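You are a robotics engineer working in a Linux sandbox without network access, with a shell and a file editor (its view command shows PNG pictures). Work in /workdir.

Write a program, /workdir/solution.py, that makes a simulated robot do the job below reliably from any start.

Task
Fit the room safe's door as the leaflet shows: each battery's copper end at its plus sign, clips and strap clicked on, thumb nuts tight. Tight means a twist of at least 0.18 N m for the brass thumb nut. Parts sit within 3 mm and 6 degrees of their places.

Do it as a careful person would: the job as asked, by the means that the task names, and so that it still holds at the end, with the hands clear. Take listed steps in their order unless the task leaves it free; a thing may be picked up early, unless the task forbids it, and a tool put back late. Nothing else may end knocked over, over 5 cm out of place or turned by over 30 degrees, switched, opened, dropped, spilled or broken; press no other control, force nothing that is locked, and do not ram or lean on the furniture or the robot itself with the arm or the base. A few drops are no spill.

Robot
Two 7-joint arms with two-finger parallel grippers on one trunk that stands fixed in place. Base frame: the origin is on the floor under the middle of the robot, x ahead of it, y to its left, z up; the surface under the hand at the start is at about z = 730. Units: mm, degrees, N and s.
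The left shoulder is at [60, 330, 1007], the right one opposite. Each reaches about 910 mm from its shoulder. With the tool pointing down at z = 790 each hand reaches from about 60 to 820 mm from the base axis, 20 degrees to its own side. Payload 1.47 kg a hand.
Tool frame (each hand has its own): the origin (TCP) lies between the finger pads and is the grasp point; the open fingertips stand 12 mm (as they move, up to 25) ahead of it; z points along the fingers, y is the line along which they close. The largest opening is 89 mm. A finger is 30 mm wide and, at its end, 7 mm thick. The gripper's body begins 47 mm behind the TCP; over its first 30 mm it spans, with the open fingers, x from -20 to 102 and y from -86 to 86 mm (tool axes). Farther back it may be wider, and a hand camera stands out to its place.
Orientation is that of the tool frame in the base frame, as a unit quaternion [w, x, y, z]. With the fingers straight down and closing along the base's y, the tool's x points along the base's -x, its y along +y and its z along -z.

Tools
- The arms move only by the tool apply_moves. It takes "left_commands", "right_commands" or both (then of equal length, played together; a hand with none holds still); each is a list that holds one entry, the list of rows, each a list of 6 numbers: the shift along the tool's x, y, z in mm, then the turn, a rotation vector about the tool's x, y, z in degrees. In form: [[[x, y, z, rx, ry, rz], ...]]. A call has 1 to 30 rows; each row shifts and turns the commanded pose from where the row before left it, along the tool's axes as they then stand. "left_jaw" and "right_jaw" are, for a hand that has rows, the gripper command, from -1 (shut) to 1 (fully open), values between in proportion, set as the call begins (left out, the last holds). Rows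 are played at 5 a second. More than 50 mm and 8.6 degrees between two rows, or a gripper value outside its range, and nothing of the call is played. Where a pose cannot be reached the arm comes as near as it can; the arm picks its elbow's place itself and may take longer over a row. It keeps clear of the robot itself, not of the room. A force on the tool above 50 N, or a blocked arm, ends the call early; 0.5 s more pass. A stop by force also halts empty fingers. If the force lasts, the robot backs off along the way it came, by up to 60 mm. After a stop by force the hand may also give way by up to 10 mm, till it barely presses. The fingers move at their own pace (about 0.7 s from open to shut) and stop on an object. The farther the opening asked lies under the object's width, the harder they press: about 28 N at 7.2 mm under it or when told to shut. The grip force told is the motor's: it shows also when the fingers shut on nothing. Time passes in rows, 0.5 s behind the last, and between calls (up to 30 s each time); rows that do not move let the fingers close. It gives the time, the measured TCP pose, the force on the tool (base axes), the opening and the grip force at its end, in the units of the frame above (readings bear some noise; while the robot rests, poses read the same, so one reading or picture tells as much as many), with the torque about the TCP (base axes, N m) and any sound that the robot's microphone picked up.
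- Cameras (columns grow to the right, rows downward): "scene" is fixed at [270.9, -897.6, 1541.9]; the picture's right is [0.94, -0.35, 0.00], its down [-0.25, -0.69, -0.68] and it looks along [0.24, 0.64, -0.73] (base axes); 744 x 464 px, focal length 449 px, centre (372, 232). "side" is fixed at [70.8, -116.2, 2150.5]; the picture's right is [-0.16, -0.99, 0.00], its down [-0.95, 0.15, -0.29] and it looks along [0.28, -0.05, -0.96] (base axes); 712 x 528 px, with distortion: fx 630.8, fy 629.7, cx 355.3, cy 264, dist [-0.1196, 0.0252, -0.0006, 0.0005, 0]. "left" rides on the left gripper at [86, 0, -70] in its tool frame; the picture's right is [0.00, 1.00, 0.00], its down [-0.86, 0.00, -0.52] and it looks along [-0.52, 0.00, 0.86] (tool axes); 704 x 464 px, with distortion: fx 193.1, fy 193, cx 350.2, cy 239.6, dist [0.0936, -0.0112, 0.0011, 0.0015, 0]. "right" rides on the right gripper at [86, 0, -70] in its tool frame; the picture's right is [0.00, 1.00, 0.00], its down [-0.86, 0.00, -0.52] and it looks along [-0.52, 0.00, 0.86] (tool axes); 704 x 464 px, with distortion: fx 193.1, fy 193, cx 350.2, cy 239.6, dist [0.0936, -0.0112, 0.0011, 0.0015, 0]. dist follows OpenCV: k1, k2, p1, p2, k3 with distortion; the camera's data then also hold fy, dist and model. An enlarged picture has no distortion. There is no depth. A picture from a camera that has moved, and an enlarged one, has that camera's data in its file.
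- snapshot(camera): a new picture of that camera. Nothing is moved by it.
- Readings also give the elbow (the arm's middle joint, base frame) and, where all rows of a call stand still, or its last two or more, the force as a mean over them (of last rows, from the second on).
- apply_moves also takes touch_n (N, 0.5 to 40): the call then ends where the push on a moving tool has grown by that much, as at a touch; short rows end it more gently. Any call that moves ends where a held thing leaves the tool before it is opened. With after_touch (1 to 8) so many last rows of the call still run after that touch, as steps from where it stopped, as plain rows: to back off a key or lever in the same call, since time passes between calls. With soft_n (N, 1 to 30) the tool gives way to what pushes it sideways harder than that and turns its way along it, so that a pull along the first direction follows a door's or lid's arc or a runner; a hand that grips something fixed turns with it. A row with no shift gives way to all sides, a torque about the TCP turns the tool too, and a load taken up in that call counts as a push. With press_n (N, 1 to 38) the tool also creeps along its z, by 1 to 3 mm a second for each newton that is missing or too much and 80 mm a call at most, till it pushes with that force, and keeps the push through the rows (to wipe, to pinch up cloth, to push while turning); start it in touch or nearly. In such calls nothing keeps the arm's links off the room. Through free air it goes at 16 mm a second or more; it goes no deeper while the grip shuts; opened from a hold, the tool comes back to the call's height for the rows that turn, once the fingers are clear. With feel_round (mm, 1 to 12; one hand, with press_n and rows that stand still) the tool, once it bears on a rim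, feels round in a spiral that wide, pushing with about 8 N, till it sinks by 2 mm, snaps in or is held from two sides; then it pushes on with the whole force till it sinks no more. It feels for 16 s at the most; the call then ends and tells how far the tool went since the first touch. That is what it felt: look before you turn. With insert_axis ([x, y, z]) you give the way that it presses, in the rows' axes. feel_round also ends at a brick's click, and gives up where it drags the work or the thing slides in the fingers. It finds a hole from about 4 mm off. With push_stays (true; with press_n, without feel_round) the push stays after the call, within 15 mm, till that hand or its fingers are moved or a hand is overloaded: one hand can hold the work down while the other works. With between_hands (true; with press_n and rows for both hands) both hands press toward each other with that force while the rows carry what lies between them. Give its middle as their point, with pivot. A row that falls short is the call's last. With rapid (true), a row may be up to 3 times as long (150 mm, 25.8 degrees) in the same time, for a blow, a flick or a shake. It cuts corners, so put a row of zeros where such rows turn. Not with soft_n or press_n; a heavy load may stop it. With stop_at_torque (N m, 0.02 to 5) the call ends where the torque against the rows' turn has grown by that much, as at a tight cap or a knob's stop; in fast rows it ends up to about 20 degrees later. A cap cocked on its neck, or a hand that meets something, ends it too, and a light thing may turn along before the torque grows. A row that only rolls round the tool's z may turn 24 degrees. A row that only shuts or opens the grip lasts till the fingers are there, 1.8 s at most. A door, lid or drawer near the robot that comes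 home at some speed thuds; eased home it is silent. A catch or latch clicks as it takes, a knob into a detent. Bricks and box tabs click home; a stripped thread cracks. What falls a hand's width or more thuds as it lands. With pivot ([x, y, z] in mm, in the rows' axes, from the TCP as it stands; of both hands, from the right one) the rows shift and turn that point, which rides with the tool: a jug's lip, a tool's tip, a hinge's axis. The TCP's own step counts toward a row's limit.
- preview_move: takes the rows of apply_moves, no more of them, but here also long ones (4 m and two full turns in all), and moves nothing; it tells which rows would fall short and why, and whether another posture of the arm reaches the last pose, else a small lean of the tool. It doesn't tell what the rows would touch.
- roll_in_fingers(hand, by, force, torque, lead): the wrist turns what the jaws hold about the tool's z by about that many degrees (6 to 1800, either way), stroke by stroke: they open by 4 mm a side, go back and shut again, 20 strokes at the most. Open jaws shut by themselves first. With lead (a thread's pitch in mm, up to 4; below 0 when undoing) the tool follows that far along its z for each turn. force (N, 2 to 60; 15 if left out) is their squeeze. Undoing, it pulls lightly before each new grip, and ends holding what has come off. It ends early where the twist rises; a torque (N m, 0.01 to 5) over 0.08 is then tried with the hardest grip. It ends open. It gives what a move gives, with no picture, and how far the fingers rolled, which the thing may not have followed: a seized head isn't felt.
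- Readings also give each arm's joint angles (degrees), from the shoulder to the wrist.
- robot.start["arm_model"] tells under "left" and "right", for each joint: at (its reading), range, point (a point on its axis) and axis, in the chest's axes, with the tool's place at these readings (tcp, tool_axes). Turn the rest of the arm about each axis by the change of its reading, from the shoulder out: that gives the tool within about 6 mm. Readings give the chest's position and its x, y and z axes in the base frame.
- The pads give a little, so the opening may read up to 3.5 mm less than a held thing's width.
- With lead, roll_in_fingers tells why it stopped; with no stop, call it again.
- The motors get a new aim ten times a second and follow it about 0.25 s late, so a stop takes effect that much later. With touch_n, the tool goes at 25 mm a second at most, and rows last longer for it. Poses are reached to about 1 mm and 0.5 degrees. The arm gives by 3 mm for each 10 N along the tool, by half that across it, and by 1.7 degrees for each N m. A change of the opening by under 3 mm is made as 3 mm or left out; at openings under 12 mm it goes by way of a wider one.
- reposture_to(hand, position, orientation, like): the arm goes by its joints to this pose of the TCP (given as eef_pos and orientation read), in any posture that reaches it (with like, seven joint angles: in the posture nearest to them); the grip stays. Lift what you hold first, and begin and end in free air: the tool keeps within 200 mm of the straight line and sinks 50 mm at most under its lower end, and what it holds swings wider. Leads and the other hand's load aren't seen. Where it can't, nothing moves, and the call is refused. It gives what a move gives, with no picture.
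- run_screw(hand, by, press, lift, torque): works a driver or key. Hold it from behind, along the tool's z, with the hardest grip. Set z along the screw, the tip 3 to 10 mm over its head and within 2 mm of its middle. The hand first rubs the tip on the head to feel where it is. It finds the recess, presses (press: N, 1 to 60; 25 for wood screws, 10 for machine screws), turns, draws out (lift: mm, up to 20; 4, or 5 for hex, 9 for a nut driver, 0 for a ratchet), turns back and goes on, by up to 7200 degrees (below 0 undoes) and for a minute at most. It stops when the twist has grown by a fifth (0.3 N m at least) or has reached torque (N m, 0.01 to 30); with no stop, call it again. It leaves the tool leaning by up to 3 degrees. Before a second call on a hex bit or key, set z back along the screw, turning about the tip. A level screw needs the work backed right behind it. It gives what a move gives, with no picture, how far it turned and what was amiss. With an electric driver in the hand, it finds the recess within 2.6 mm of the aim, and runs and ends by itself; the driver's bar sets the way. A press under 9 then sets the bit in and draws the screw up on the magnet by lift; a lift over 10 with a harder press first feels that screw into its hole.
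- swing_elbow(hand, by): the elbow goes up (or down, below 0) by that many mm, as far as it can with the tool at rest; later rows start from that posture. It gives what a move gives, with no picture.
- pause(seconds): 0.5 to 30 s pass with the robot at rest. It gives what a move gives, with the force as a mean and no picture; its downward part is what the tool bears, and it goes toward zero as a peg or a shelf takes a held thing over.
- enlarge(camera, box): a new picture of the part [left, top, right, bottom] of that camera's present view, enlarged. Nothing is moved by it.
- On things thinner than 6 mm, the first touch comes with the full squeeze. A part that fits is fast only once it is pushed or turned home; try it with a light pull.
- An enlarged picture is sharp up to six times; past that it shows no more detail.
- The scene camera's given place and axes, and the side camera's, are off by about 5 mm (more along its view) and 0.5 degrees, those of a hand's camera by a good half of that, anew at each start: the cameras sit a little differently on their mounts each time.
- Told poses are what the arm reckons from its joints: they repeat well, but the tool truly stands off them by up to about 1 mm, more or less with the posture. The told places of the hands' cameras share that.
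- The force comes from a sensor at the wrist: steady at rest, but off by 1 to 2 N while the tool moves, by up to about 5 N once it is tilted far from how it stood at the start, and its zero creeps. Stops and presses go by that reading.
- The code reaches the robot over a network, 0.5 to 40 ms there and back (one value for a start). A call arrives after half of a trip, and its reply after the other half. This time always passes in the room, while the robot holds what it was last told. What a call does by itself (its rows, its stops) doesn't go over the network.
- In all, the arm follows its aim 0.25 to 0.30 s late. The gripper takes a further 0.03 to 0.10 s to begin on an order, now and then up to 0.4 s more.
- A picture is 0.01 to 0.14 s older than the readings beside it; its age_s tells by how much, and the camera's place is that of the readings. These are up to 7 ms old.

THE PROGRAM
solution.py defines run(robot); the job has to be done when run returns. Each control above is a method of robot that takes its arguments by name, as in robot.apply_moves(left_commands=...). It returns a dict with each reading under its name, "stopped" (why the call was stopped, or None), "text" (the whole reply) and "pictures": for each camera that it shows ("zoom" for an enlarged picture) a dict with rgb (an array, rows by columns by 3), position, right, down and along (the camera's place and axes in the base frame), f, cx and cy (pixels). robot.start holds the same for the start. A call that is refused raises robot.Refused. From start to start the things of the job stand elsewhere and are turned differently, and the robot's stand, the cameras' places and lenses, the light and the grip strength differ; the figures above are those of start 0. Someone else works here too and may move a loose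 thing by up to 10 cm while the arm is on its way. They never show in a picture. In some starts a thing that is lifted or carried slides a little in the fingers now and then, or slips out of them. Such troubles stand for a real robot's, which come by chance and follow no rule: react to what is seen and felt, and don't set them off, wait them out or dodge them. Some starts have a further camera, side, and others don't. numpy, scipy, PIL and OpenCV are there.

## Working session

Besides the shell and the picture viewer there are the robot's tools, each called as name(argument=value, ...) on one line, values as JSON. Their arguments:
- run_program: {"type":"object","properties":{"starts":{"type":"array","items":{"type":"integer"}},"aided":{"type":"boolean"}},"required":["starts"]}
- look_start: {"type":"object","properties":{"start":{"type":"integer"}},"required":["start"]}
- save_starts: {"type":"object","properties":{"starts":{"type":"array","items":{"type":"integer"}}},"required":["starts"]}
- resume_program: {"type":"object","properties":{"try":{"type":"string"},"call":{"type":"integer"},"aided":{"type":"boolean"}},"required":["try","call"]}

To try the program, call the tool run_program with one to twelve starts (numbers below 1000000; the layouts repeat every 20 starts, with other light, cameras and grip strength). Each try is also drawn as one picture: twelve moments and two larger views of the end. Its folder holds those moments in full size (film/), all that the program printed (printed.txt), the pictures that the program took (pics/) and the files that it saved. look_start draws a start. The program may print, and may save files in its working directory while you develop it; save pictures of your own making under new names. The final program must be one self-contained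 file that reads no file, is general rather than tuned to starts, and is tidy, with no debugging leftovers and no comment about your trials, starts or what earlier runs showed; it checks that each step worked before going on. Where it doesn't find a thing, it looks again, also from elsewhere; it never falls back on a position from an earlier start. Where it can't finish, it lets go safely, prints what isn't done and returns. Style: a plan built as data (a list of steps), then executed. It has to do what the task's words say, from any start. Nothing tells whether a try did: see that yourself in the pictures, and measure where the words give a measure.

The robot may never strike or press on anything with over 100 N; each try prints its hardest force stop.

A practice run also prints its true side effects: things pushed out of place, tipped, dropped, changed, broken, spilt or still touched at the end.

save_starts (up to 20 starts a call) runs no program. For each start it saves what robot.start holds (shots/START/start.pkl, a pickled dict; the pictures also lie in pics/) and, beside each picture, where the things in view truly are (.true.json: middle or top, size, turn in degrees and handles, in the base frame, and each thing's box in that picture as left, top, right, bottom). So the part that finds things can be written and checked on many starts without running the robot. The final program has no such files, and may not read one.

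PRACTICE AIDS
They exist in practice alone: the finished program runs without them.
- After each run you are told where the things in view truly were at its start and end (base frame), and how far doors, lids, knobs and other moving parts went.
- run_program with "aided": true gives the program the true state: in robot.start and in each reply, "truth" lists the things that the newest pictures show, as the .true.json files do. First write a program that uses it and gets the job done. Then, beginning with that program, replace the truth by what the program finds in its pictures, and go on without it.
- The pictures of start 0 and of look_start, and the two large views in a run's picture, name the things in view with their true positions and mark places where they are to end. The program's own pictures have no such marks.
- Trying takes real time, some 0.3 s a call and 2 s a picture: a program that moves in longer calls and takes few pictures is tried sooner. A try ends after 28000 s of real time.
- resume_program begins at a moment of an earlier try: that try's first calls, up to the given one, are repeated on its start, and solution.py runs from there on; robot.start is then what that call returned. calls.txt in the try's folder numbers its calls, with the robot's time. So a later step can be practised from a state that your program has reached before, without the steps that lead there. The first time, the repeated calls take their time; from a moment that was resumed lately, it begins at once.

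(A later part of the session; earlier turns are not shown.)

```bash
cd /workdir; for s in 0 1 2 3; do echo "=== $s"; sed 's/\[p[0-9]*\]//g' runs/018_start$s/printed.txt | grep -v '^\s*$' | grep -vE '^\s*(door|seated|push|pull|line|roll|plus|elbow|survey|load 0\.[6-9]|down)' | cut -c1-200; done
```

```text
=== 0
JOB 0
STEP first locking bar 9.4
TUMBLE locking bar right 18 0 tilt 50.0 drop 7
    see locking bar 0.71 [-0.23 -2.65 -0.08] [-0.01 -0.   -3.04]
  grip 18 14 18.1 24.7 [0.0, 0.0, 0.3] [-21.4, 4.1, 33.6, 154.4, -5.4, 22.3, 79.5]
    held 0.73 moved [0.18 0.14 0.09] [-0.01  0.04  0.04]
      identify locking bar [(0.56, array([ 412., -278.,  744.]), 0), (0.54, array([ 413., -285.,  738.]), 90), (0.52, array([ 412., -272.,  738.]), 90)]
        identify locking bar [(0.66, array([ 413., -278.,  745.]), 0), (0.62, array([ 412., -272.,  739.]), 90), (0.62, array([ 413., -284.,  739.]), 90)]
FOUND locking bar 0.66 [ 412.53 -277.98  745.14] tilt 0
 direct right 18 0 14 2.5 [543.51 -85.71 738.51] 0.0 pick 0.0 put 0.0
    see locking bar 0.68 [-0.1  -0.08  0.  ] [-0.    0.01 -0.11]
  grip 18 14 18.1 25.2 [-0.2, -0.5, 0.0] [-3.6, 1.6, 12.3, 156.9, -1.2, 21.4, 8.7]
    held 0.66 moved [0.18 0.07 0.05] [-0.01  0.02 -0.03]
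    load 0.39 0.45 0.33 0 [0. 0. 0.] [-0. -0. -0.] 18.1
STEP first clip 153.3
TUMBLE clip right 33.6 50 tilt 50.0 drop 0
    see clip 0.91 [ 0.95  0.72 -0.  ] [-0.    0.    0.08]
  grip 33.6 14 33.6 26.7 [-0.2, -0.5, -0.8] [-42.8, 13.3, 1.9, 150.3, 125.6, 38.7, -163.1]
    held 0.93 moved [ 1.17 -0.   -0.11] [ 0.    0.   -0.09]
      identify clip [(0.75, array([ 456., -552.,  738.]), 90), (0.5, array([ 457., -552.,  738.]), 180), (0.46, array([ 522., -656.,  744.]), 12)]
        identify clip [(0.76, array([ 457., -552.,  739.]), 90), (0.45, array([ 457., -552.,  736.]), 180), (0.45, array([ 463., -559.,  738.]), 90)]
FOUND clip 0.76 [ 456.58 -551.72  738.64] tilt 90
 ferry right 33.6 70 14 78.2 [ 451.9  -550.04  731.98] 15.0 pick 20.0 put 55.0
    see clip 0.84 [0.13 0.08 0.28] [-0.59  0.01 -0.  ]
  grip 33.6 14 33.6 26.0 [-0.3, -0.4, 0.0] [-26.3, 32.2, -6.1, 107.1, 8.9, 60.8, 7.6]
    held 0.88 moved [ 0.03 -0.59 -0.29] [-0.25 -1.13 -0.03]
      identify clip [(0.74, array([ 450., -550.,  738.]), 0), (0.43, array([ 451., -550.,  738.]), 90), (0.42, array([ 522., -655.,  742.]), 10)]
        identify clip [(0.82, array([ 450., -550.,  737.]), 0), (0.6, array([ 450., -550.,  737.]), 90), (0.4, array([ 448., -552.,  738.]), 180)]
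FOUND clip 0.82 [ 450.32 -549.95  737.33] tilt 0
 direct right 33.6 0 14 2.7 [544.11 -77.13 746.98] 0.0 pick 0.0 put 0.0
    see clip 0.87 [0.04 0.16 0.07] [ 0.    0.   -0.11]
  grip 33.6 14 33.6 25.1 [-0.3, 0.0, 0.0] [-60.1, 20.9, 29.4, 132.8, -20.6, 30.4, -14.6]
    held 0.84 moved [ 0.08 -0.13 -0.04] [ 0.    0.   -0.24]
STEP key barrel 289.2
TUMBLE key barrel right 21.7 50 tilt 50.0 drop 0
    see key barrel 0.93 [ 1.44  0.29 -0.15] [ 0. -0.  0.]
  grip 21.7 14 21.7 24.4 [-0.6, -0.4, -0.7] [7.2, 42.0, 31.8, 154.3, 16.0, -65.0, -21.8]
    held 0.95 moved [ 0.16  0.3  -0.22] [-0.01  0.    0.  ]
      identify key barrel [(0.53, array([462., -66., 741.]), 87), (0.3, array([459., -67., 744.]), 180), (0.2, array([462., -67., 742.]), 140)]
        identify key barrel [(0.85, array([461., -67., 740.]), 87), (0.17, array([461., -67., 741.]), 74), (0.14, array([460., -68., 736.]), 131)]
FOUND key barrel 0.85 [461.17 -67.15 740.03] tilt 87
 ferry right 21.7 60 14 65.9 [453.1  -70.83 730.87] 5.0 pick 27.0 put 55.0
    see key barrel 0.88 [-0.03 -0.5  -0.08] [-0.04  0.02  0.  ]
  grip 21.7 14 21.7 25.3 [-0.3, -0.2, -0.4] [57.0, 45.9, -32.0, 91.5, 23.5, 77.5, -9.6]
    held 0.89 moved [0.03 0.1  0.04] [-0.65  0.47  0.03]
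      identify key barrel [(0.74, array([454., -71., 743.]), 0), (0.35, array([454., -70., 744.]), 7), (0.31, array([451., -69., 741.]), 87)]
        identify key barrel [(0.82, array([453., -71., 743.]), 0), (0.25, array([453., -70., 743.]), 8), (0.21, array([452., -68., 744.]), 16)]
FOUND key barrel 0.82 [453.26 -70.7  743.09] tilt 0
 direct right 21.7 0 14 0.3 [ 534.62 -253.05  734.47] 0.0 pick 0.0 put 0.0
    see key barrel 0.77 [ 0.01  0.12 -0.16] [ 0.01 -0.02 -0.  ]
  grip 21.7 14 21.7 23.9 [-0.4, -0.5, -0.8] [64.2, 23.0, -30.3, 127.6, 20.8, 34.0, -22.4]
    held 0.8 moved [-0.03  0.03 -0.11] [ 0.01 -0.05  0.  ]
STEP battery strap 450.9
TUMBLE strap left 18 60 tilt 110.0 drop 3
    see strap 0.89 [ 1.21 -0.66 -0.03] [-0.01  0.    0.18]
  grip 18 14 18.1 23.3 [0.4, 0.2, 0.8] [18.0, 43.5, -23.2, 109.5, 112.6, 57.6, -141.0]
    held 0.83 moved [ 0.8  -0.65  0.02] [-0.02  0.01 -0.09]
      identify strap [(0.73, array([561.,  79., 736.]), 180), (0.66, array([562.,  78., 737.]), 0), (0.42, array([564.,  80., 738.]), 90)]
        identify strap [(0.68, array([561.,  79., 737.]), 180), (0.62, array([562.,  77., 735.]), 0), (0.49, array([563.,  76., 739.]), 0)]
FOUND strap 0.68 [561.22  79.45 737.43] tilt 180
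 ferry left 18 120 14 192.0 [489.47  45.54 773.09] 65.0 pick 60.0 put 55.0
    see strap 0.69 [-0.41 -0.25  0.33] [-0.03 -0.01 -0.39]
  grip 18 14 18.1 27.2 [-0.1, 0.8, -0.1] [71.7, 46.7, -22.5, 104.3, -52.7, 58.2, 138.9]
    held 0.8 moved [-0.33 -0.73 -1.74] [-2.06 -0.74  0.66]
      gone small gear [510.48  -1.1  738.51] [0.032464635, 0.07054408]
  identify strap [(0.73, array([471.,  26., 737.]), 0), (0.54, array([470.,  27., 737.]), 180), (0.4, array([470.,  25., 743.]), 164)]
        identify strap [(0.7, array([472.,  26., 738.]), 0), (0.38, array([472.,  26., 738.]), 15), (0.35, array([473.,  25., 742.]), 4)]
FOUND strap 0.7 [471.84  25.96 737.63] tilt 0
 direct right 18 0 14 0.2 [ 610.29 -304.29  744.12] 0.0 pick 0.0 put 0.0
    see strap 0.75 [-0.75 -0.2  -0.07] [ 0.02  0.   -0.1 ]
battery strap: the fingers met something on their way to the strap
STEP battery strap 639.9
      identify strap [(0.83, array([472.,  26., 738.]), 0), (0.51, array([471.,  26., 737.]), 180), (0.39, array([472.,  26., 741.]), 0)]
        identify strap [(0.63, array([471.,  25., 737.]), 0), (0.34, array([472.,  25., 738.]), 12), (0.27, array([473.,  26., 741.]), 6)]
FOUND strap 0.63 [471.36  25.12 736.96] tilt 0
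 direct right 18 0 14 1.1 [ 610.29 -304.29  744.12] 0.0 pick 0.0 put 0.0
    see strap 0.75 [-0.42 -0.47 -0.1 ] [-0.   0.   0.2]
battery strap: the fingers met something on their way to the strap
STEP battery strap 704.4
      identify strap [(0.82, array([472.,  26., 738.]), 0), (0.51, array([471.,  26., 737.]), 180), (0.39, array([472.,  25., 741.]), 0)]
        identify strap [(0.64, array([472.,  25., 737.]), 0), (0.45, array([479.,  32., 738.]), 0), (0.31, array([474.,  29., 736.]), 9)]
FOUND strap 0.64 [472.02  24.66 737.19] tilt 0
 direct right 18 0 14 0.2 [ 610.29 -304.29  744.12] 0.0 pick 0.0 put 0.0
    see strap 0.83 [-0.46  0.31 -0.18] [ 0.01  0.   -0.2 ]
battery strap: the fingers met something on their way to the strap
STEP battery strap 771.8
 direct right 18 0 14 20.2 [ 610.27 -304.19  744.51] 0.0 pick 0.0 put 0.0
    see strap 0.87 [-0.55 -0.96 -0.25] [-0.02 -0.    0.31]
  grip 18 14 18.1 25.1 [-0.7, 0.0, -0.4] [59.1, 29.3, -19.1, 115.6, 15.2, 37.6, -15.3]
    held 0.79 moved [0.17 0.   0.26] [ 0.02  0.01 -0.15]
The safe's door is fitted.
MEM 300 MB cpu 441
=== 1
JOB 1
STEP first locking bar 8.9
 direct right 18 0 14 0.7 [ 319.61 -220.62  738.39] 0.0 pick 0.0 put 0.0
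    see locking bar 0.56 [-0.5   0.41 -0.03] [-0.    0.    0.12]
  grip 18 14 18.0 28.0 [0.1, -0.2, 0.2] [-22.9, 8.3, 25.1, 148.7, -9.0, 24.0, 4.1]
    held 0.59 moved [-0.32 -0.28 -0.02] [-0.01  0.09  0.02]
    load 0.59 0.6 0.6 0 [0. 0. 0.] [ 0. -0. -0.] 18.0
    load 0.52 0.52 0.53 0 [-0.  0.  0.] [-0.  0.  0.] 18.0
STEP first clip 77.6
TUMBLE clip right 15.3 60 tilt 120.0 drop 56
    see clip 0.67 [-1.74  0.65 -0.06] [-0.01 -0.01 -0.05]
  grip 15.3 14 16.0 27.3 [0.4, 0.1, -0.5] [-155.9, -40.5, 146.9, 119.2, -13.8, 75.4, 149.1]
    held 0.83 moved [-0.57 -0.63 -0.12] [-0.02  0.    0.52]
    load 0.44 0.58 0.73 1 [-1.05 -0.03 -0.03] [0.   3.24 1.86] 16.0
      identify clip [(0.74, array([ 348., -583.,  739.]), 0), (0.39, array([ 349., -582.,  738.]), 90), (0.35, array([ 348., -582.,  742.]), 2)]
        identify clip [(0.73, array([ 348., -583.,  737.]), 0), (0.51, array([ 349., -583.,  737.]), 90), (0.42, array([ 348., -583.,  738.]), 90)]
FOUND clip 0.73 [ 348.44 -582.98  737.17] tilt 0
 direct right 33.6 0 14 2.1 [ 310.19 -221.25  747.21] 0.0 pick 0.0 put 0.0
    see clip 0.84 [-0.13 -0.48  0.12] [ 0.    0.   -0.21]
  grip 33.6 14 33.7 26.2 [0.4, 0.5, -0.3] [-103.2, 19.4, 57.3, 145.0, -35.3, 29.0, -61.1]
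    held 0.78 moved [ 0.04  0.09 -0.03] [-0.    0.01 -0.29]
STEP motor 164.8
TUMBLE motor right 24 0 tilt 60.0 drop 18
    see motor 0.62 [-0.73 -2.02 -0.18] [-0.   -0.02 -0.02]
  grip 24 14 24.0 24.7 [0.4, 0.3, 0.3] [-98.0, -46.8, 153.8, 88.8, 25.2, 49.9, -63.5]
    held 0.69 moved [-0.01 -0.3   0.  ] [ 0.   -0.    0.17]
      identify motor [(0.61, array([336.,  77., 740.]), 0), (0.5, array([336.,  76., 742.]), 90), (0.27, array([336.,  77., 736.]), 87)]
        identify motor [(0.46, array([336.,  77., 740.]), 0), (0.38, array([337.,  77., 739.]), 90), (0.34, array([337.,  78., 742.]), 90)]
FOUND motor 0.46 [335.96  76.83 740.07] tilt 0
 direct right 24 10 5 36.9 [ 441.63 -201.24  733.87] 0.0 pick 10.0 put 10.0
    see motor 0.47 [ 0.5  -0.15 -0.14] [-0.01 -0.01 -0.1 ]
  grip 24 5 14.5 0.1 [0.4, 0.1, -0.3] [-100.9, -28.3, 153.2, 118.0, 30.6, 45.4, -140.3]
motor: the fingers didn't close on the motor
STEP motor 248.8
      identify motor [(0.45, array([301.,  34., 740.]), 0), (0.39, array([302.,  33., 740.]), 90), (0.38, array([303.,  35., 741.]), 90)]
        identify motor [(0.43, array([302.,  33., 740.]), 0), (0.36, array([302.,  34., 741.]), 90), (0.21, array([302.,  33., 736.]), 88)]
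FOUND motor 0.43 [301.57  32.98 739.68] tilt 0
 direct right 24 0 14 3.4 [ 441.63 -201.24  733.87] 0.0 pick 0.0 put 0.0
    see motor 0.54 [ 0.74 -0.21 -0.23] [-0.    0.01 -0.38]
  grip 24 14 24.0 25.6 [0.0, 0.3, 0.3] [-92.7, -17.0, 152.6, 137.2, 16.4, 28.8, -125.3]
    held 0.64 moved [ 0.3   0.22 -0.26] [-0.   -0.02 -0.16]
    load 0.44 0.46 0.51 0 [0. 0. 0.] [ 0. -0. -0.] 24.0
    load 0.52 0.53 0.59 0 [-0.  0.  0.] [ 0. -0.  0.] 24.0
STEP gear bridge 329.6
TUMBLE gear bridge right 12 50 tilt 110.0 drop 0
    see gear bridge 0.6 [-0.56 -0.12 -0.01] [ 0.01 -0.01  0.07]
  grip 12 14 12.1 27.5 [0.3, 0.2, 0.1] [-153.3, -46.5, 139.4, 153.0, -22.7, -68.0, 28.8]
    held 0.5 moved [-0.32  0.59 -0.19] [ 0.09 -0.03 -0.07]
    load 0.53 0.55 0.57 0 [0. 0. 0.] [-0. -0. -0.] 12.1
      identify gear bridge [(0.65, array([ 476., -370.,  739.]), 113), (0.62, array([ 480., -373.,  739.]), 113), (0.31, array([ 480., -372.,  745.]), 113)]
        identify gear bridge [(0.53, array([ 476., -370.,  738.]), 113), (0.45, array([ 479., -373.,  738.]), 113), (0.43, array([ 483., -375.,  738.]), 113)]
FOUND gear bridge 0.53 [ 476.3  -370.2   738.38] tilt 113
 ferry right 55.3 100 14 139.1 [ 485.46 -371.89  738.2 ] 45.0 pick 13.0 put 55.0
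    see gear bridge 0.69 [ 0.14 -0.04 -0.06] [0.05 0.07 0.04]
  grip 55.3 14 55.9 27.8 [0.0, 0.3, 1.4] [-141.2, -24.0, 142.6, 131.0, 6.3, 37.7, -58.0]
    held 0.66 moved [-0.16 -0.3   0.33] [-0.02 -0.18  0.04]
      identify gear bridge [(0.75, array([ 487., -373.,  739.]), 0), (0.73, array([ 488., -374.,  741.]), 0), (0.47, array([ 495., -374.,  738.]), 180)]
        identify gear bridge [(0.61, array([ 486., -373.,  738.]), 0), (0.45, array([ 481., -379.,  739.]), 0), (0.31, array([ 486., -373.,  725.]), 180)]
FOUND gear bridge 0.61 [ 486.44 -373.    738.39] tilt 0
 direct right 12 0 14 3.1 [ 410.39 -168.2   755.95] 0.0 pick 0.0 put 0.0
    see gear bridge 0.65 [-0.04  0.24 -0.05] [-0.03  0.    0.08]
  grip 12 14 12.1 26.3 [0.2, -0.2, -0.3] [-139.1, -21.5, 135.7, 136.2, 29.4, 31.5, -72.1]
    held 0.79 moved [-0.2   0.08 -0.15] [-0.07  0.03 -0.08]
STEP first thumb nut 506.0
TUMBLE thumb nut right 25.2 60 tilt 120.0 drop 58
    see thumb nut 0.69 [ 0.21 -0.68  0.03] [-0.01  0.01 -0.  ]
  grip 25.2 14 25.7 25.0 [-0.4, 0.1, -0.4] [-33.7, 30.4, 39.2, 142.3, -111.7, 71.5, 158.1]
    held 0.78 moved [ 0.16 -0.38 -0.01] [-0.01 -0.   -0.  ]
      identify thumb nut [(0.68, array([ 386., -319.,  736.]), 180), (0.61, array([ 389., -321.,  737.]), 0), (0.32, array([ 387., -319.,  733.]), 0)]
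        identify thumb nut [(0.68, array([ 387., -319.,  736.]), 180), (0.4, array([ 387., -319.,  737.]), 0), (0.3, array([ 387., -319.,  733.]), 0)]
FOUND thumb nut 0.68 [ 386.81 -319.15  736.37] tilt 180
 ferry left 25.2 140 5 447.5 [ 323.14 -316.14  746.07] 105.0 pick 40.0 put 35.0
    see thumb nut 0.6 [ 0.67 -0.98  0.16] [ 0. -0.  0.]
  grip 25.2 5 24.8 22.9 [1.6, -0.8, 0.1] [47.7, 52.0, 11.1, 95.7, -39.8, -6.6, 20.5]
    held 0.72 moved [-0.02  0.95 -0.09] [-0.69  0.34  0.09]
  missed [-10.89   1.02   7.3 ] [ -9.38  13.59 -17.25] time: 601.1 | left_eef_pos: [322.3, -314.8, 821.3] | left_orientation: [0.189, -0.171, 0.967, 0.03] | left_contact_force: [0.4, 0.5, 0.7] | left_
  missed [-10.94   1.12   7.58] [ -9.38  13.7  -17.26] time: 601.9 | left_eef_pos: [322.5, -314.7, 821.1] | left_orientation: [0.188, -0.171, 0.967, 0.03] | left_contact_force: [0.4, 0.4, 0.7] | left_
first thumb nut: the left arm didn't get there (out of reach)
STEP first thumb nut 601.9
  missed [-53.62   0.9  -19.84] [ -9.19  12.13 -16.62] time: 605.7 | left_eef_pos: [322.0, -314.5, 840.2] | left_orientation: [0.194, -0.166, 0.966, 0.031] | left_contact_force: [0.5, 0.3, 0.5] | left
  missed [-53.57   0.9  -20.12] [ -9.19  12.13 -16.62] time: 606.5 | left_eef_pos: [321.8, -314.5, 840.4] | left_orientation: [0.194, -0.166, 0.966, 0.031] | left_contact_force: [0.7, 0.3, 0.4] | left
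first thumb nut: the left arm didn't get there (out of reach)
STEP first thumb nut 606.5
  missed [-53.6    0.9  -19.98] [ -9.19  12.13 -16.62] time: 608.2 | left_eef_pos: [321.9, -314.5, 840.3] | left_orientation: [0.194, -0.166, 0.966, 0.031] | left_contact_force: [0.5, 0.2, 0.5] | left
  missed [-53.6    0.9  -19.98] [ -9.19  12.13 -16.62] time: 609.0 | left_eef_pos: [321.9, -314.5, 840.3] | left_orientation: [0.194, -0.166, 0.966, 0.031] | left_contact_force: [0.6, 0.3, 0.5] | left
first thumb nut: the left arm didn't get there (out of reach)
STEP first thumb nut 609.0
    load 0.02 0.15 0.23 1 [ 0.02 -4.06 -4.93] [ 0. -0.  0.] 88.4
 direct right 25.2 0 14 0.6 [ 414.88 -239.59  767.34] 0.0 pick 0.0 put 0.0
    see thumb nut 0.73 [-0.61 -0.6   0.04] [-0.  0. -0.]
  grip 25.2 14 25.2 26.3 [0.1, 0.4, -0.7] [-33.3, 38.1, 17.8, 101.7, -16.3, 42.7, 23.0]
    held 0.75 moved [ 0.06  0.07 -0.05] [-0.02 -0.01 -0.  ]
The safe's door is fitted.
MEM 300 MB cpu 313
=== 2
JOB 2
STEP first locking bar 9.1
TUMBLE locking bar right 18 0 tilt 50.0 drop 7
    see locking bar 0.72 [-1.66  0.88 -0.03] [-0.02  0.    0.14]
  grip 18 14 17.9 26.1 [-0.3, -0.6, 0.1] [-36.5, 16.4, 15.9, 136.4, -9.4, 28.3, 57.8]
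    held 0.71 moved [-0.4  -0.87 -0.46] [-0.01 -0.03 -0.17]
    load 0.54 0.55 0.58 0 [-0. -0.  0.] [ 0.  0. -0.] 17.9
      identify locking bar [(0.76, array([ 507., -410.,  746.]), 0), (0.7, array([ 507., -404.,  739.]), 90), (0.7, array([ 506., -416.,  739.]), 90)]
        identify locking bar [(0.68, array([ 507., -410.,  745.]), 0), (0.63, array([ 507., -403.,  739.]), 90), (0.62, array([ 507., -416.,  739.]), 90)]
FOUND locking bar 0.68 [ 507.2  -409.58  744.91] tilt 0
 direct right 18 0 14 3.5 [ 496.15 -342.82  738.05] 0.0 pick 0.0 put 0.0
    see locking bar 0.5 [-0.23 -0.13 -0.17] [-0.01  0.    0.13]
  grip 18 14 17.9 25.1 [-0.3, 0.4, -0.2] [-49.8, 19.9, 37.3, 136.0, -24.0, 30.2, 7.9]
    held 0.69 moved [-0.22  0.34 -0.19] [ 0.02 -0.02  0.05]
    load 0.54 0.57 0.59 0 [0. 0. 0.] [-0. -0. -0.] 17.9
STEP second locking bar 155.9
 direct right 18 0 14 4.2 [ 401.69 -326.21  737.87] 0.0 pick 0.0 put 0.0
    see locking bar 0.65 [-1.45 -0.4  -0.14] [-0.    0.01 -0.01]
  grip 18 14 17.9 28.1 [0.0, -0.4, 0.1] [-53.3, 10.8, 28.6, 145.9, -11.8, 25.3, -87.4]
    held 0.68 moved [ 0.06  0.65 -0.21] [-0.01  0.03 -0.  ]
    load 0.52 0.6 0.63 0 [-0.  0. -0.] [-0.  0. -0.] 17.9
    load 0.41 0.46 0.47 0 [ 0. -0.  0.] [-0.  0.  0.] 17.9
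STEP yoke 174.8
TUMBLE yoke right 39.7 50 tilt 70.0 drop 0
    see yoke 0.63 [-0.87 -0.3  -0.15] [-0.   -0.01 -0.12]
  grip 39.7 14 40.0 26.9 [-0.7, 0.2, -0.3] [-28.6, 56.8, 26.5, 97.9, 46.8, -36.5, -48.3]
    held 0.7 moved [ 0.3   0.34 -0.07] [ 0.04  0.07 -0.16]
yoke: the right arm didn't get there (stopped in row 5 (right hand): the held thing left the tool; the commanded pose is now the measured one)
STEP yoke 186.0
      identify yoke [(0.76, array([ 722., -554.,  739.]), 0), (0.45, array([ 711., -563.,  739.]), 180), (0.31, array([ 720., -552.,  742.]), 0)]
        identify yoke [(0.63, array([ 722., -555.,  738.]), 0), (0.38, array([ 729., -542.,  739.]), 0), (0.37, array([ 720., -550.,  738.]), 180)]
FOUND yoke 0.63 [ 721.73 -555.15  738.23] tilt 0
 direct right 14 0 14 10.4 [ 456.19 -293.86  755.63] 0.0 pick 0.0 put 0.0
    see yoke 0.73 [-0.54  0.28 -0.28] [-0.05 -0.01  0.38]
  grip 14 14 14.1 28.0 [0.1, -0.3, 0.4] [-3.6, 66.3, -31.4, 54.3, 31.6, 66.3, -91.6]
    held 0.76 moved [-0.08 -0.13 -0.51] [-0.25 -0.    0.14]
    load 0.3 0.8 0.81 1 [-0.04  0.14 -4.51] [-0.07 -0.   -0.12] 14.1
STEP small gear 264.0
NO TUMBLE
 direct right 13.3 0 14 0.3 [ 430.89 -238.05  736.59] 0.0 pick 0.0 put 0.0
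    see small gear 0.68 [ 1.51  0.37 -0.09] [ 0.   -0.   -7.82]
  grip 13.3 14 13.6 25.7 [-0.1, 0.1, 0.1] [99.4, 28.1, -52.3, 131.4, 38.4, 36.9, -33.7]
    held 0.68 moved [-0.15 -0.05 -0.11] [-0.01 -0.02 -0.11]
STEP battery strap 281.6
TUMBLE strap left 18 0 tilt 50.0 drop 5
    see strap 0.74 [ 1.27 -0.25 -0.16] [-0. -0.  0.]
  grip 18 14 17.9 23.1 [0.3, 0.6, 0.0] [9.4, 57.7, 14.5, 64.6, -14.2, 59.5, -6.6]
    held 0.68 moved [ 0.36 -0.76 -0.18] [-0.01  0.01 -0.37]
      identify strap [(0.81, array([474.,  95., 737.]), 0), (0.67, array([472.,  97., 737.]), 180), (0.65, array([469.,  93., 737.]), 180)]
        identify strap [(0.62, array([474.,  95., 737.]), 0), (0.37, array([473.,  97., 743.]), 172), (0.36, array([471.,  95., 743.]), 172)]
FOUND strap 0.62 [474.09  95.42 737.07] tilt 0
 direct right 18 0 14 1.3 [ 483.61 -114.7   743.94] 0.0 pick 0.0 put 0.0
    see strap 0.74 [ 0.69  0.07 -0.22] [-0.01  0.   -0.23]
  grip 18 14 17.9 26.8 [0.0, -0.2, 0.1] [60.5, 40.1, -17.3, 97.1, 15.7, 45.0, -16.3]
    held 0.72 moved [-0.1   0.13 -0.15] [-0.01 -0.01 -0.27]
The safe's door is fitted.
MEM 287 MB cpu 166
=== 3
JOB 3
STEP first locking bar 8.7
 direct right 18 0 14 3.3 [ 491.56 -377.59  739.16] 0.0 pick 0.0 put 0.0
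    see locking bar 0.64 [-0.24 -0.25  0.02] [-0.01  0.01  0.02]
  grip 18 14 18.1 24.5 [-0.3, 0.3, 0.7] [-45.1, 31.7, -0.1, 109.7, 0.1, 38.7, 24.3]
    held 0.7 moved [-0.42 -0.03  0.26] [-0.   -0.03 -0.12]
    load 0.59 0.59 0.63 0 [-0.  0.  0.] [-0. -0.  0.] 18.1
STEP first clip 78.8
TUMBLE clip right 33.6 50 tilt 50.0 drop 0
    see clip 0.88 [ 0.97 -0.78  0.13] [0.   0.   1.35]
  grip 33.6 14 34.0 23.4 [0.1, 0.3, 0.4] [-28.6, 10.2, 2.5, 155.8, -94.6, 48.1, 161.4]
    held 0.78 moved [0.1  0.21 0.25] [-0.    0.01 -0.15]
      identify clip [(0.74, array([ 393., -596.,  737.]), 90), (0.52, array([ 400., -603.,  737.]), 90), (0.49, array([ 393., -596.,  737.]), 180)]
        identify clip [(0.73, array([ 394., -597.,  739.]), 90), (0.42, array([ 394., -597.,  739.]), 180), (0.39, array([ 401., -604.,  739.]), 90)]
FOUND clip 0.73 [ 393.6  -597.01  739.04] tilt 90
 ferry right 33.6 80 14 76.9 [ 390.28 -570.85  733.23] 25.0 pick 10.0 put 55.0
    see clip 0.79 [0.16 0.04 0.01] [-0.09  0.02  0.01]
  grip 33.6 14 33.5 24.0 [0.0, 0.5, 0.6] [-26.2, 22.0, -13.0, 125.8, 8.9, 43.0, -0.7]
    held 0.72 moved [-0.22 -0.43 -0.31] [-0.4  -1.99  0.27]
      identify clip [(0.75, array([ 388., -570.,  737.]), 0), (0.33, array([ 387., -568.,  736.]), 13), (0.32, array([ 387., -570.,  737.]), 99)]
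      missed [-2.36  0.72 -0.23] [-0.06  0.22  6.1 ] time: 178.7 | left_eef_pos: [360.7, 479.1, 1087.6] | left_orientation: [0.001, 0.977, 0.215, -0.002] | left_contact_force: [-0.2, 0.2, -0.3] | left
  missed [-2.45  0.67 -0.23] [-0.11 -0.03  6.23] time: 179.4 | left_eef_pos: [360.6, 479.1, 1087.6] | left_orientation: [0.001, 0.977, 0.215, -0.002] | left_contact_force: [-0.1, 0.1, -0.2] | left_wri
first clip: the right arm didn't get there (out of reach)
STEP first clip 179.4
      identify clip [(0.75, array([ 388., -570.,  738.]), 0), (0.32, array([ 388., -570.,  738.]), 98), (0.32, array([ 387., -568.,  736.]), 10)]
      missed [-2.02  0.15 -0.23] [-0.25  0.05  5.87] time: 203.2 | left_eef_pos: [360.6, 479.2, 1087.6] | left_orientation: [0.001, 0.977, 0.215, -0.002] | left_contact_force: [-0.3, 0.0, -0.3] | left
  missed [-1.22 -0.42 -0.33] [-0.33 -0.09  5.99] time: 203.9 | left_eef_pos: [360.5, 479.2, 1087.7] | left_orientation: [0.001, 0.977, 0.215, -0.002] | left_contact_force: [-0.3, -0.1, -0.2] | left_wr
first clip: the right arm didn't get there (out of reach)
STEP first clip 203.9
      identify clip [(0.76, array([ 388., -570.,  737.]), 0), (0.4, array([ 355., -633.,  745.]), 3), (0.32, array([ 388., -570.,  737.]), 99)]
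      missed [-1.54 -0.1   0.47] [-0.03  0.11  5.87] time: 227.2 | left_eef_pos: [360.6, 479.3, 1087.6] | left_orientation: [0.001, 0.977, 0.215, -0.002] | left_contact_force: [-0.2, 0.0, -0.2] | left
  missed [-1.21 -1.07  0.17] [-0.14  0.08  5.51] time: 228.0 | left_eef_pos: [360.5, 479.3, 1087.6] | left_orientation: [0.001, 0.977, 0.215, -0.002] | left_contact_force: [0.0, 0.0, -0.2] | left_wris
first clip: the right arm didn't get there (out of reach)
STEP first clip 228.0
  missed [ -0.08  -1.65 108.9 ] [-0.67 -0.15  0.47] time: 228.9 | left_eef_pos: [360.6, 479.2, 1087.7] | left_orientation: [0.001, 0.977, 0.215, -0.002] | left_contact_force: [0.0, -0.3, 0.0] | left_w
  missed [ 0.46 -3.25 97.29] [-0.67 -0.15  0.47] time: 229.7 | left_eef_pos: [360.6, 479.2, 1087.6] | left_orientation: [0.001, 0.977, 0.215, -0.002] | left_contact_force: [0.1, -0.1, 0.0] | left_wris
first clip: the right arm didn't get there (out of reach)
STEP first clip 229.7
  missed [ 0.28 -3.5  75.96] [-0.16  0.2   0.47] time: 230.4 | left_eef_pos: [360.5, 479.3, 1087.6] | left_orientation: [0.001, 0.977, 0.215, -0.002] | left_contact_force: [0.0, -0.1, -0.1] | left_wri
  missed [ 0.49 -4.37 67.34] [-0.14  0.09  0.36] time: 231.2 | left_eef_pos: [360.5, 479.3, 1087.6] | left_orientation: [0.001, 0.977, 0.215, -0.002] | left_contact_force: [0.1, -0.3, -0.1] | left_wri
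first clip: the right arm didn't get there (out of reach)
STEP first clip 231.2
  missed [ 0.03 -2.32 56.47] [-0.41  0.26  0.59] time: 231.9 | left_eef_pos: [360.6, 479.3, 1087.6] | left_orientation: [0.001, 0.977, 0.215, -0.002] | left_contact_force: [0.1, -0.1, -0.3] | left_wri
  missed [ 0.4  -3.76 47.44] [-0.41  0.26  0.59] time: 232.6 | left_eef_pos: [360.5, 479.3, 1087.6] | left_orientation: [0.001, 0.977, 0.215, -0.002] | left_contact_force: [0.0, -0.1, -0.2] | left_wri
first clip: the right arm didn't get there (out of reach)
STEP first clip 232.6
  missed [ 0.02 -2.39 36.25] [-0.02  0.11  0.47] time: 233.4 | left_eef_pos: [360.6, 479.3, 1087.6] | left_orientation: [0.001, 0.977, 0.215, -0.002] | left_contact_force: [-0.2, 0.0, -0.1] | left_wri
  missed [ 0.19 -3.62 31.02] [-0.79 -0.17  0.45] time: 234.1 | left_eef_pos: [360.5, 479.3, 1087.6] | left_orientation: [0.001, 0.977, 0.215, -0.002] | left_contact_force: [0.0, 0.0, -0.3] | left_wris
first clip: the right arm didn't get there (out of reach)
STEP first clip 234.1
  missed [-0.11 -2.25 21.83] [-0.   -0.01  0.47] time: 234.9 | left_eef_pos: [360.6, 479.3, 1087.6] | left_orientation: [0.001, 0.977, 0.215, -0.002] | left_contact_force: [-0.1, 0.1, -0.3] | left_wri
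  missed [ 0.58 -2.64 16.61] [-0.43  0.37  0.48] time: 235.6 | left_eef_pos: [360.5, 479.3, 1087.6] | left_orientation: [0.001, 0.977, 0.215, -0.002] | left_contact_force: [0.1, 0.1, -0.2] | left_wris
first clip: the right arm didn't get there (out of reach)
STEP first clip 235.6
  missed [-0.11 -2.44  8.5 ] [ 0.02 -0.13  0.58] time: 236.4 | left_eef_pos: [360.6, 479.3, 1087.6] | left_orientation: [0.001, 0.977, 0.215, -0.002] | left_contact_force: [0.1, 0.1, -0.2] | left_wris
  missed [-0.31 -2.34  6.5 ] [ 0.02 -0.13  0.58] time: 237.1 | left_eef_pos: [360.5, 479.2, 1087.6] | left_orientation: [0.001, 0.977, 0.215, -0.002] | left_contact_force: [0.2, 0.0, -0.2] | left_wris
first clip: the right arm didn't get there (out of reach)
GIVE UP first clip
STEP key barrel 248.3
NO TUMBLE
 direct right 21.7 0 14 0.7 [ 515.55 -212.34  735.07] 0.0 pick 0.0 put 0.0
    see key barrel 0.78 [2.63 2.28 0.07] [ 0.01 -0.01 -0.  ]
  grip 21.7 14 11.6 0.0 [-0.3, -0.1, 0.3] [-0.9, 23.2, 41.8, 131.5, -27.5, 34.0, 31.9]
key barrel: the fingers didn't close on the key barrel
STEP key barrel 280.6
      identify key barrel [(0.76, array([336.,  -0., 743.]), 0), (0.29, array([337.,   1., 744.]), 11), (0.28, array([336.,  -3., 742.]), 14)]
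        identify key barrel [(0.76, array([336.,   0., 744.]), 0), (0.37, array([336.,  -0., 740.]), 180), (0.23, array([335.,   2., 743.]), 12)]
FOUND key barrel 0.76 [335.71   0.12 743.75] tilt 0
 direct right 21.7 0 14 0.6 [ 515.55 -212.34  735.07] 0.0 pick 0.0 put 0.0
    see key barrel 0.74 [ 0.2  -0.05 -0.07] [ 0.   -0.01  0.  ]
  grip 21.7 14 21.6 22.9 [-0.2, 0.4, 0.6] [2.7, 20.3, 45.5, 136.2, -28.2, 32.3, 13.1]
    held 0.8 moved [-0.32  0.    0.13] [-0.01 -0.01  0.  ]
key barrel: the key barrel has slipped out
STEP key barrel 345.3
      identify key barrel [(0.69, array([ 519., -212.,  753.]), 58), (0.45, array([ 519., -213.,  749.]), 74), (0.35, array([ 529., -207.,  744.]), 20)]
        identify key barrel [(0.85, array([ 520., -212.,  753.]), 58), (0.34, array([ 520., -211.,  752.]), 51), (0.31, array([ 521., -210.,  756.]), 62)]
FOUND key barrel 0.85 [ 519.77 -212.27  752.96] tilt 58
 ferry right 21.7 50 14 52.2 [ 572.58 -173.15  730.  ] 0.0 pick 12.0 put 50.0
    see key barrel 0.86 [-0.08 -0.24 -0.59] [-0.34  0.16 -0.16]
  grip 21.7 14 21.6 22.4 [0.1, -0.1, -0.1] [-24.7, 29.7, 36.5, 117.4, -9.9, 46.4, 8.8]
    held 0.92 moved [-0.18 -0.16  0.07] [-0.41 -0.63 -0.19]
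 direct right 21.7 0 14 0.7 [ 514.81 -212.26  735.01] 0.0 pick 0.0 put 0.0
    see key barrel 0.71 [ 0.21 -0.57  0.16] [ 0.02 -0.01  0.  ]
  grip 21.7 14 21.6 21.7 [-0.2, 0.3, -0.2] [-7.2, 31.9, 25.6, 112.6, -20.6, 39.9, 1.1]
    held 0.8 moved [-0.06  0.92  0.38] [ 0. -0. -0.]
STEP circuit board 431.9
TUMBLE circuit board left 16 50 tilt 85.0 drop 0
    see circuit board 0.85 [ 0.2  -1.71 -0.14] [-0.    0.03 -0.13]
  grip 16 14 15.9 21.0 [-0.1, -0.4, 1.2] [150.2, -42.2, -142.9, 166.9, -23.6, -52.6, -42.1]
    held 0.91 moved [ 0.26 -0.64 -0.24] [-0.02  0.05  0.69]
      identify circuit board [(0.18, array([401.,  85., 740.]), 180), (0.18, array([401.,  85., 740.]), 180), (0.05, array([487.,  -1., 747.]), 177)]
      identify circuit board [(0.07, array([ 398., -155.,  759.]), 176), (0.07, array([ 407., -154.,  757.]), 178), (0.07, array([ 409., -154.,  750.]), 171)]
      identify circuit board [(0.09, array([ 512., -394.,  769.]), 8), (0.09, array([ 515., -374.,  768.]), 18), (0.08, array([ 512., -393.,  771.]), 8)]
      identify circuit board [(0.07, array([ 451., -160.,  760.]), 8), (0.07, array([ 451., -167.,  762.]), 22), (0.07, array([ 452., -163.,  755.]), 161)]
      identify circuit board [(0.09, array([ 514., -382.,  767.]), 4), (0.09, array([ 514., -377.,  762.]), 15), (0.08, array([ 512., -376.,  770.]), 9)]
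circuit board: no circuit board is to be found
STEP circuit board 594.9
      identify circuit board [(0.19, array([402.,  88., 739.]), 180), (0.19, array([402.,  88., 739.]), 180), (0.09, array([493.,  27., 748.]), 179)]
      identify circuit board [(0.09, array([ 392., -155.,  756.]), 8), (0.09, array([ 384., -156.,  757.]), 9), (0.08, array([ 385., -156.,  759.]), 11)]
      identify circuit board [(0.05, array([ 510., -379.,  749.]), 164), (0.05, array([ 511., -375.,  762.]), 167), (0.05, array([ 513., -378.,  751.]), 177)]
      identify circuit board [(0.09, array([ 392., -155.,  757.]), 8), (0.09, array([ 400., -158.,  765.]), 28), (0.09, array([ 400., -158.,  765.]), 28)]
      identify circuit board [(0.06, array([ 450., -397.,  760.]), 5), (0.06, array([ 451., -397.,  756.]), 12), (0.05, array([ 454., -397.,  761.]), 5)]
circuit board: no circuit board is to be found
GIVE UP circuit board
STEP gear bridge 779.1
TUMBLE gear bridge right 55.3 40 tilt 70.0 drop 0
    see gear bridge 0.79 [ 0.3  -0.42  0.31] [-0.01  0.   -0.11]
  grip 55.3 14 55.9 24.7 [-0.2, -0.3, 0.9] [-22.6, 56.3, 5.3, 71.9, -49.7, 65.6, 120.8]
    held 0.68 moved [-0.02 -1.02 -0.15] [-0.01 -0.09 -0.02]
      identify gear bridge [(0.72, array([ 561., -665.,  738.]), 113), (0.64, array([ 556., -660.,  737.]), 113), (0.62, array([ 553., -658.,  737.]), 113)]
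        identify gear bridge [(0.55, array([ 561., -666.,  739.]), 113), (0.47, array([ 567., -671.,  740.]), 113), (0.47, array([ 570., -674.,  740.]), 113)]
FOUND gear bridge 0.55 [ 561.24 -665.62  739.27] tilt 113
 ferry right 17 90 14 136.8 [ 548.59 -675.95  744.87] 35.0 pick 25.0 put 55.0
    see gear bridge 0.7 [-0.29  0.67  0.7 ] [0.25 0.01 0.11]
  grip 17 14 17.3 25.5 [-1.2, 0.6, 0.6] [-43.5, 43.7, 22.5, 93.6, -51.9, 55.1, 50.4]
    held 0.85 moved [ 0.12 -0.18  0.23] [0.1  1.53 0.15]
      identify gear bridge [(0.8, array([ 547., -677.,  739.]), 0), (0.47, array([ 547., -678.,  738.]), 113), (0.39, array([ 553., -671.,  738.]), 180)]
        identify gear bridge [(0.61, array([ 547., -678.,  739.]), 0), (0.44, array([ 553., -683.,  740.]), 0), (0.41, array([ 554., -686.,  739.]), 0)]
FOUND gear bridge 0.61 [ 546.81 -677.93  739.32] tilt 0
 direct right 12 0 14 0.4 [ 443.67 -284.03  757.03] 0.0 pick 0.0 put 0.0
    see gear bridge 0.77 [ 0.81 -0.13  0.18] [0.01 0.02 0.02]
  grip 12 14 11.9 24.5 [0.2, 0.4, 0.5] [-51.3, 41.5, 18.8, 95.2, -17.3, 46.1, 20.3]
    held 0.68 moved [-0.03 -0.53 -0.1 ] [-0.2  -0.02  0.02]
Not done: first clip, circuit board
MEM 304 MB cpu 443
```

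```bash
cd /workdir && grep -h missed runs/018_start3/printed.txt | sed -n '1p;7p;9p;18p' | sed 's/left_[a-z_ ]*: [^|]*|//g' | cut -c1-1200; echo; grep -h missed runs/018_start1/printed.txt | sed -n '1p;3p' | sed 's/right_[a-z_ ]*: [^|]*|//g' | cut -c1-1200; grep -n -B12 "has slipped out" runs/018_start3/printed.txt | cut -c1-400; cat src/a_geometry.py | sed -n 85,170p
```

```text
  [p30]  [p31]  missed [-2.36  0.72 -0.23] [-0.06  0.22  6.1 ] time: 178.7 |         right_eef_pos: [412.7, -556.1, 822.5] | right_orientation: [0.0, 0.978, 0.207, 0.002] | right_contact_force: [0.1, 0.2, 0.3] | right_wrist_torque: [-0.04, 0.03, 0.0] | right_width: 88.8 | right_grip_force: 0.0 | right_joint angles: [96.1, -86.1, -83.3, 111.9, 96.1, -94.6, -175.4] | right_elbow: [142.8, -615.1, 1033.1] | right hand out of reach, approached as far as the arm can: row 15 (row 15: joint 6, 7 at its end (1 is at the shoulder); short by 2.0 mm and 6.0 degrees) | right joints allow a turn about the tool's z of: [360.0, 0.0] | chest position: [0.1, -0.1, 1007.1] | chest axes: [[1.0, 0.0, 0.0], [0.0, 1.0, 0.0], [0.0, 0.0, 1.0]]
  missed [ -0.08  -1.65 108.9 ] [-0.67 -0.15  0.47] time: 228.9 |         right_eef_pos: [412.3, -552.7, 858.2] | right_orientation: [0.007, 0.978, 0.208, 0.001] | right_contact_force: [-0.3, 0.0, 0.1] | right_wrist_torque: [-0.03, -0.05, 0.0] | right_width: 88.8 | right_grip_force: 0.1 | right_joint angles: [96.3, -80.8, -81.3, 111.4, 101.0, -94.8, -175.2] | right_elbow: [143.0, -611.1, 1061.1] | right hand out of reach, approached as far as the arm can: row 2 (row 2: joint 6, 7 at its end (1 is at the shoulder); short by 37.0 mm and 0.0 degrees) | right joints allow a turn about the tool's z of: [360.0, 0.0] | chest position: [0.1, -0.1, 1007.1] | chest axes: [[1.0, 0.0, 0.0],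 [0.0, 1.0, 0.0], [0.0, 0.0, 1.0]]
  missed [ 0.28 -3.5  75.96] [-0.16  0.2   0.47] time: 230.4 |         right_eef_pos: [411.3, -548.7, 891.1] | right_orientation: [0.008, 0.979, 0.204, 0.003] | right_contact_force: [0.0, 0.2, 0.3] | right_wrist_torque: [-0.03, 0.01, -0.01] | right_width: 88.8 | right_grip_force: 0.0 | right_joint angles: [96.3, -75.9, -79.7, 110.0, 105.9, -94.6, -175.4] | right_elbow: [142.0, -605.0, 1088.2] | right hand out of reach, approached as far as the arm can: row 1 (row 1: joint 6, 7 at its end (1 is at the shoulder); short by 12.0 mm and 1.0 degrees) | right joints allow a turn about the tool's z of: [360.0, 0.0] | chest position: [-0.0, 0.0, 1007.1] | chest axes: [[1.0, 0.0, 0.0001], [0.0, 1.0, -0.0001], [-0.0001, 0.0001, 1.0]]
  missed [-0.31 -2.34  6.5 ] [ 0.02 -0.13  0.58] time: 237.1 |         right_eef_pos: [408.3, -538.1, 960.5] | right_orientation: [0.021, 0.982, 0.187, 0.008] | right_contact_force: [0.0, 0.0, 0.2] | right_wrist_torque: [-0.01, 0.0, 0.0] | right_width: 88.8 | right_grip_force: 0.0 | right_joint angles: [96.1, -66.0, -75.8, 106.3, 114.6, -95.5, -175.0] | right_elbow: [138.8, -586.0, 1138.0] | right hand out of reach, approached as far as the arm can: row 1 (row 1: joint 6, 7 at its end (1 is at the shoulder); short by 6.0 mm and 1.0 degrees) | right joints allow a turn about the tool's z of: [360.0, 0.0] | chest position: [0.1, -0.1, 1007.1] | chest axes: [[1.0, 0.0, 0.0], [0.0, 1.0, 0.0], [0.0, 0.0, 1.0]]

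  missed [-10.89   1.02   7.3 ] [ -9.38  13.59 -17.25] time: 601.1 | left_eef_pos: [322.3, -314.8, 821.3] | left_orientation: [0.189, -0.171, 0.967, 0.03] | left_contact_force: [0.4, 0.5, 0.7] | left_wrist_torque: [-0.09, 0.13, -0.02] | left_width: 24.8 | left_grip_force: 22.8 | left_joint angles: [57.6, 63.8, 38.3, 52.5, -56.8, 80.8, -66.6] | left_elbow: [182.9, 75.1, 1099.8] | left hand out of reach, approached as far as the arm can: row 21 (row 21: the arm would meet the other arm; short by 3.0 mm and 6.0 degrees) |         left joints allow a turn about the tool's z of: [110.0, -10.0] | chest position: [0.2, -0.1, 1007.0] | chest axes: [[1.0, 0.0, 0.0], [0.0, 1.0, 0.0], [0.0, 0.0, 1.0]]
  missed [-53.62   0.9  -19.84] [ -9.19  12.13 -16.62] time: 605.7 | left_eef_pos: [322.0, -314.5, 840.2] | left_orientation: [0.194, -0.166, 0.966, 0.031] | left_contact_force: [0.5, 0.3, 0.5] | left_wrist_torque: [-0.07, 0.14, 0.0] | left_width: 24.8 | left_grip_force: 22.9 | left_joint angles: [58.3, 62.5, 38.2, 51.5, -56.4, 82.6, -67.8] | left_elbow: [179.0, 76.1, 1106.0] | left hand out of reach, approached as far as the arm can: row 1 (row 1: the arm would meet the other arm; short by 8.0 mm and 5.0 degrees) |         left joints allow a turn about the tool's z of: [110.0, -30.0] | chest position: [0.2, -0.1, 1007.0] | chest axes: [[1.0, 0.0, 0.0], [0.0, 1.0, 0.0], [0.0, 0.0, 1.0]]
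83- direct right 21.7 0 14 0.6 [ 515.55 -212.34  735.07] 0.0 pick 0.0 put 0.0
84-  elbow ([186.0, -318.9, 1277.1], [-17.6, 19.4, 67.5, 135.1, -27.9, 40.9, 13.1]) [ 116.87 -262.14 1291.35] [156.0, -294.8, 1286.0] [-4.4, 12.5, 54.2, 135.8, -16.4, 38.2, 4.5]
85-  [p52]  see key barrel 0.74 [ 0.2  -0.05 -0.07] [ 0.   -0.01  0.  ]
86-  grip 21.7 14 21.6 22.9 [-0.2, 0.4, 0.6] [2.7, 20.3, 45.5, 136.2, -28.2, 32.3, 13.1]
87-  [p53]  held 0.8 moved [-0.32  0.    0.13] [-0.01 -0.01  0.  ]
88-  [p54]  load 0.8 0.8 0.82 0 [0. 0. 0.] [-0. -0. -0.] 21.6
89-  door 0.72 [-0.11 -0.15 -0.24] [ 0.12  0.04 -0.05] 729.8
90-  line 43.02
91-  [p55]  load 0.87 0.87 0.88 0 [-0.  0.  0.] [ 0. -0.  0.] 21.6
92-  door 0.64 [-0.   -0.6   0.06] [0.06 0.04 0.03] 729.92
93-  line 0.57
94-  down [ 0.29 -0.18 -3.67] [-0.2, 0.2, -0.9] 
95:key barrel: the key barrel has slipped out

def lean_toward(direction, angle):
    """The lean that swings the fingertips toward a compass direction."""
    return bearing(direction - 90) * angle


def yaw_and_lean(tool):
    """The inverse of hand_pose."""
    lean = -righting(-tool[:3, 2])
    return heading(turn(-lean) @ tool[:3, 0]), lean


class Chain:
    """An arm's kinematics, from the model that the robot gives."""

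    LEAST_BEND = 42

    def __init__(self, model, chest):
        self.zero = np.array(model["at"])
        self.limits = np.array(model["range"]) + (7.0, -7.0)
        self.limits[3] = self.LEAST_BEND, self.limits[3, 1] + 8  # Swung aside, the elbow folds less.
        self.points = carry(chest, model["point"])
        self.axes = unit(np.array(model["axis"]) @ chest[:3, :3].T)
        self.tool = pose(model["tcp"])
        self.tool[:3, :3] = Rotation.from_matrix(np.array(model["tool_axes"]).T).as_matrix()
        self.tool = chest @ self.tool
        self.shoulder = self.points[0]
        self.sense = np.sign(self.axes[0, 2])
        tool, points, _ = self.forward(np.array([0, 0, 0, self.LEAST_BEND, 0, 0, 0]))
        wrist = carry(inverse(tool), points[5])
        self.hand, self.crank = -wrist[2], math.hypot(*wrist[:2])
        self.span = np.linalg.norm(points[5] - self.shoulder)

    def forward(self, joints):
        """The tool's pose, and each joint's point and axis."""
        rotation, offset = np.eye(3), np.zeros(3)
        points, axes = np.empty((7, 3)), np.empty((7, 3))
        for i, angle in enumerate(joints - self.zero):
            points[i], axes[i] = rotation @ self.points[i] + offset, rotation @ self.axes[i]
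            step = turn(axes[i] * angle)
            rotation, offset = step @ rotation, step @ (offset - points[i]) + points[i]
        frame = np.eye(4)
        frame[:3, :3], frame[:3, 3] = rotation, offset
        return frame @ self.tool, points, axes

    def azimuth(self, tools):
        out = tools[..., :3, 3] - self.shoulder
        return np.degrees(np.arctan2(out[..., 1], out[..., 0]))

    def wrist_turn(self, tools):
        """How far the camera side is turned from pointing away from the shoulder."""
        side, ahead = tools[..., :3, 0], tools[..., :3, 2]
        level = side[..., :2] + ahead[..., :2] * side[..., 2:] / np.maximum(1 - ahead[..., 2:], 1e-6)
        return wrap(np.degrees(np.arctan2(level[..., 1], level[..., 0])) - self.azimuth(tools))

    def slack(self, tools):
        """About how much farther the arm could stretch."""
        ahead = tools[..., :3, 2]
        out = tools[..., :3, 3] - ahead * self.hand - self.shoulder
        crank = unit(out - ahead * (out * ahead).sum(-1, keepdims=True)) * self.crank
        return self.span - np.linalg.norm(out - crank, axis=-1)

    def solve(self, tool):
        """Elbow-up joint angles that reach a pose with room to spare, or None."""
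        if self.slack(tool) < 0:
            return None
        joints = np.array([self.sense * self.azimuth(tool), 15.0, 0.0, 100.0, 0.0, 65.0, 0.0])
        frame, _, axes = self.forward(joints)
        joints[6] = wrap(yaw_and_lean(tool)[0] - yaw_and_lean(frame)[0]) * np.sign(axes[6, 2])
        free = [0, 1, 3, 4, 5, 6]
        for _ in range(25):
            frame, points, axes = self.forward(joints)
            error = np.r_[tool[:3, 3] - frame[:3, 3],
                          np.radians(turn_of(tool[:3, :3] @ frame[:3, :3].T)) * 200]
            if np.abs(error).max() < 0.5:
                joints[6] = wrap(joints[6])
                inside = (joints > self.limits[:, 0]) & (joints < self.limits[:, 1])
                return joints if inside.all() else None
            jacobian = np.c_[np.cross(axes, frame[:3, 3] - points), axes * 200][free].T
            step = np.linalg.solve(jacobian.T @ jacobian + 25 * np.eye(6), jacobian.T @ error)
            joints[free] += np.degrees(step) * min(1.0, 0.5 / np.abs(step).max())
        return None
```

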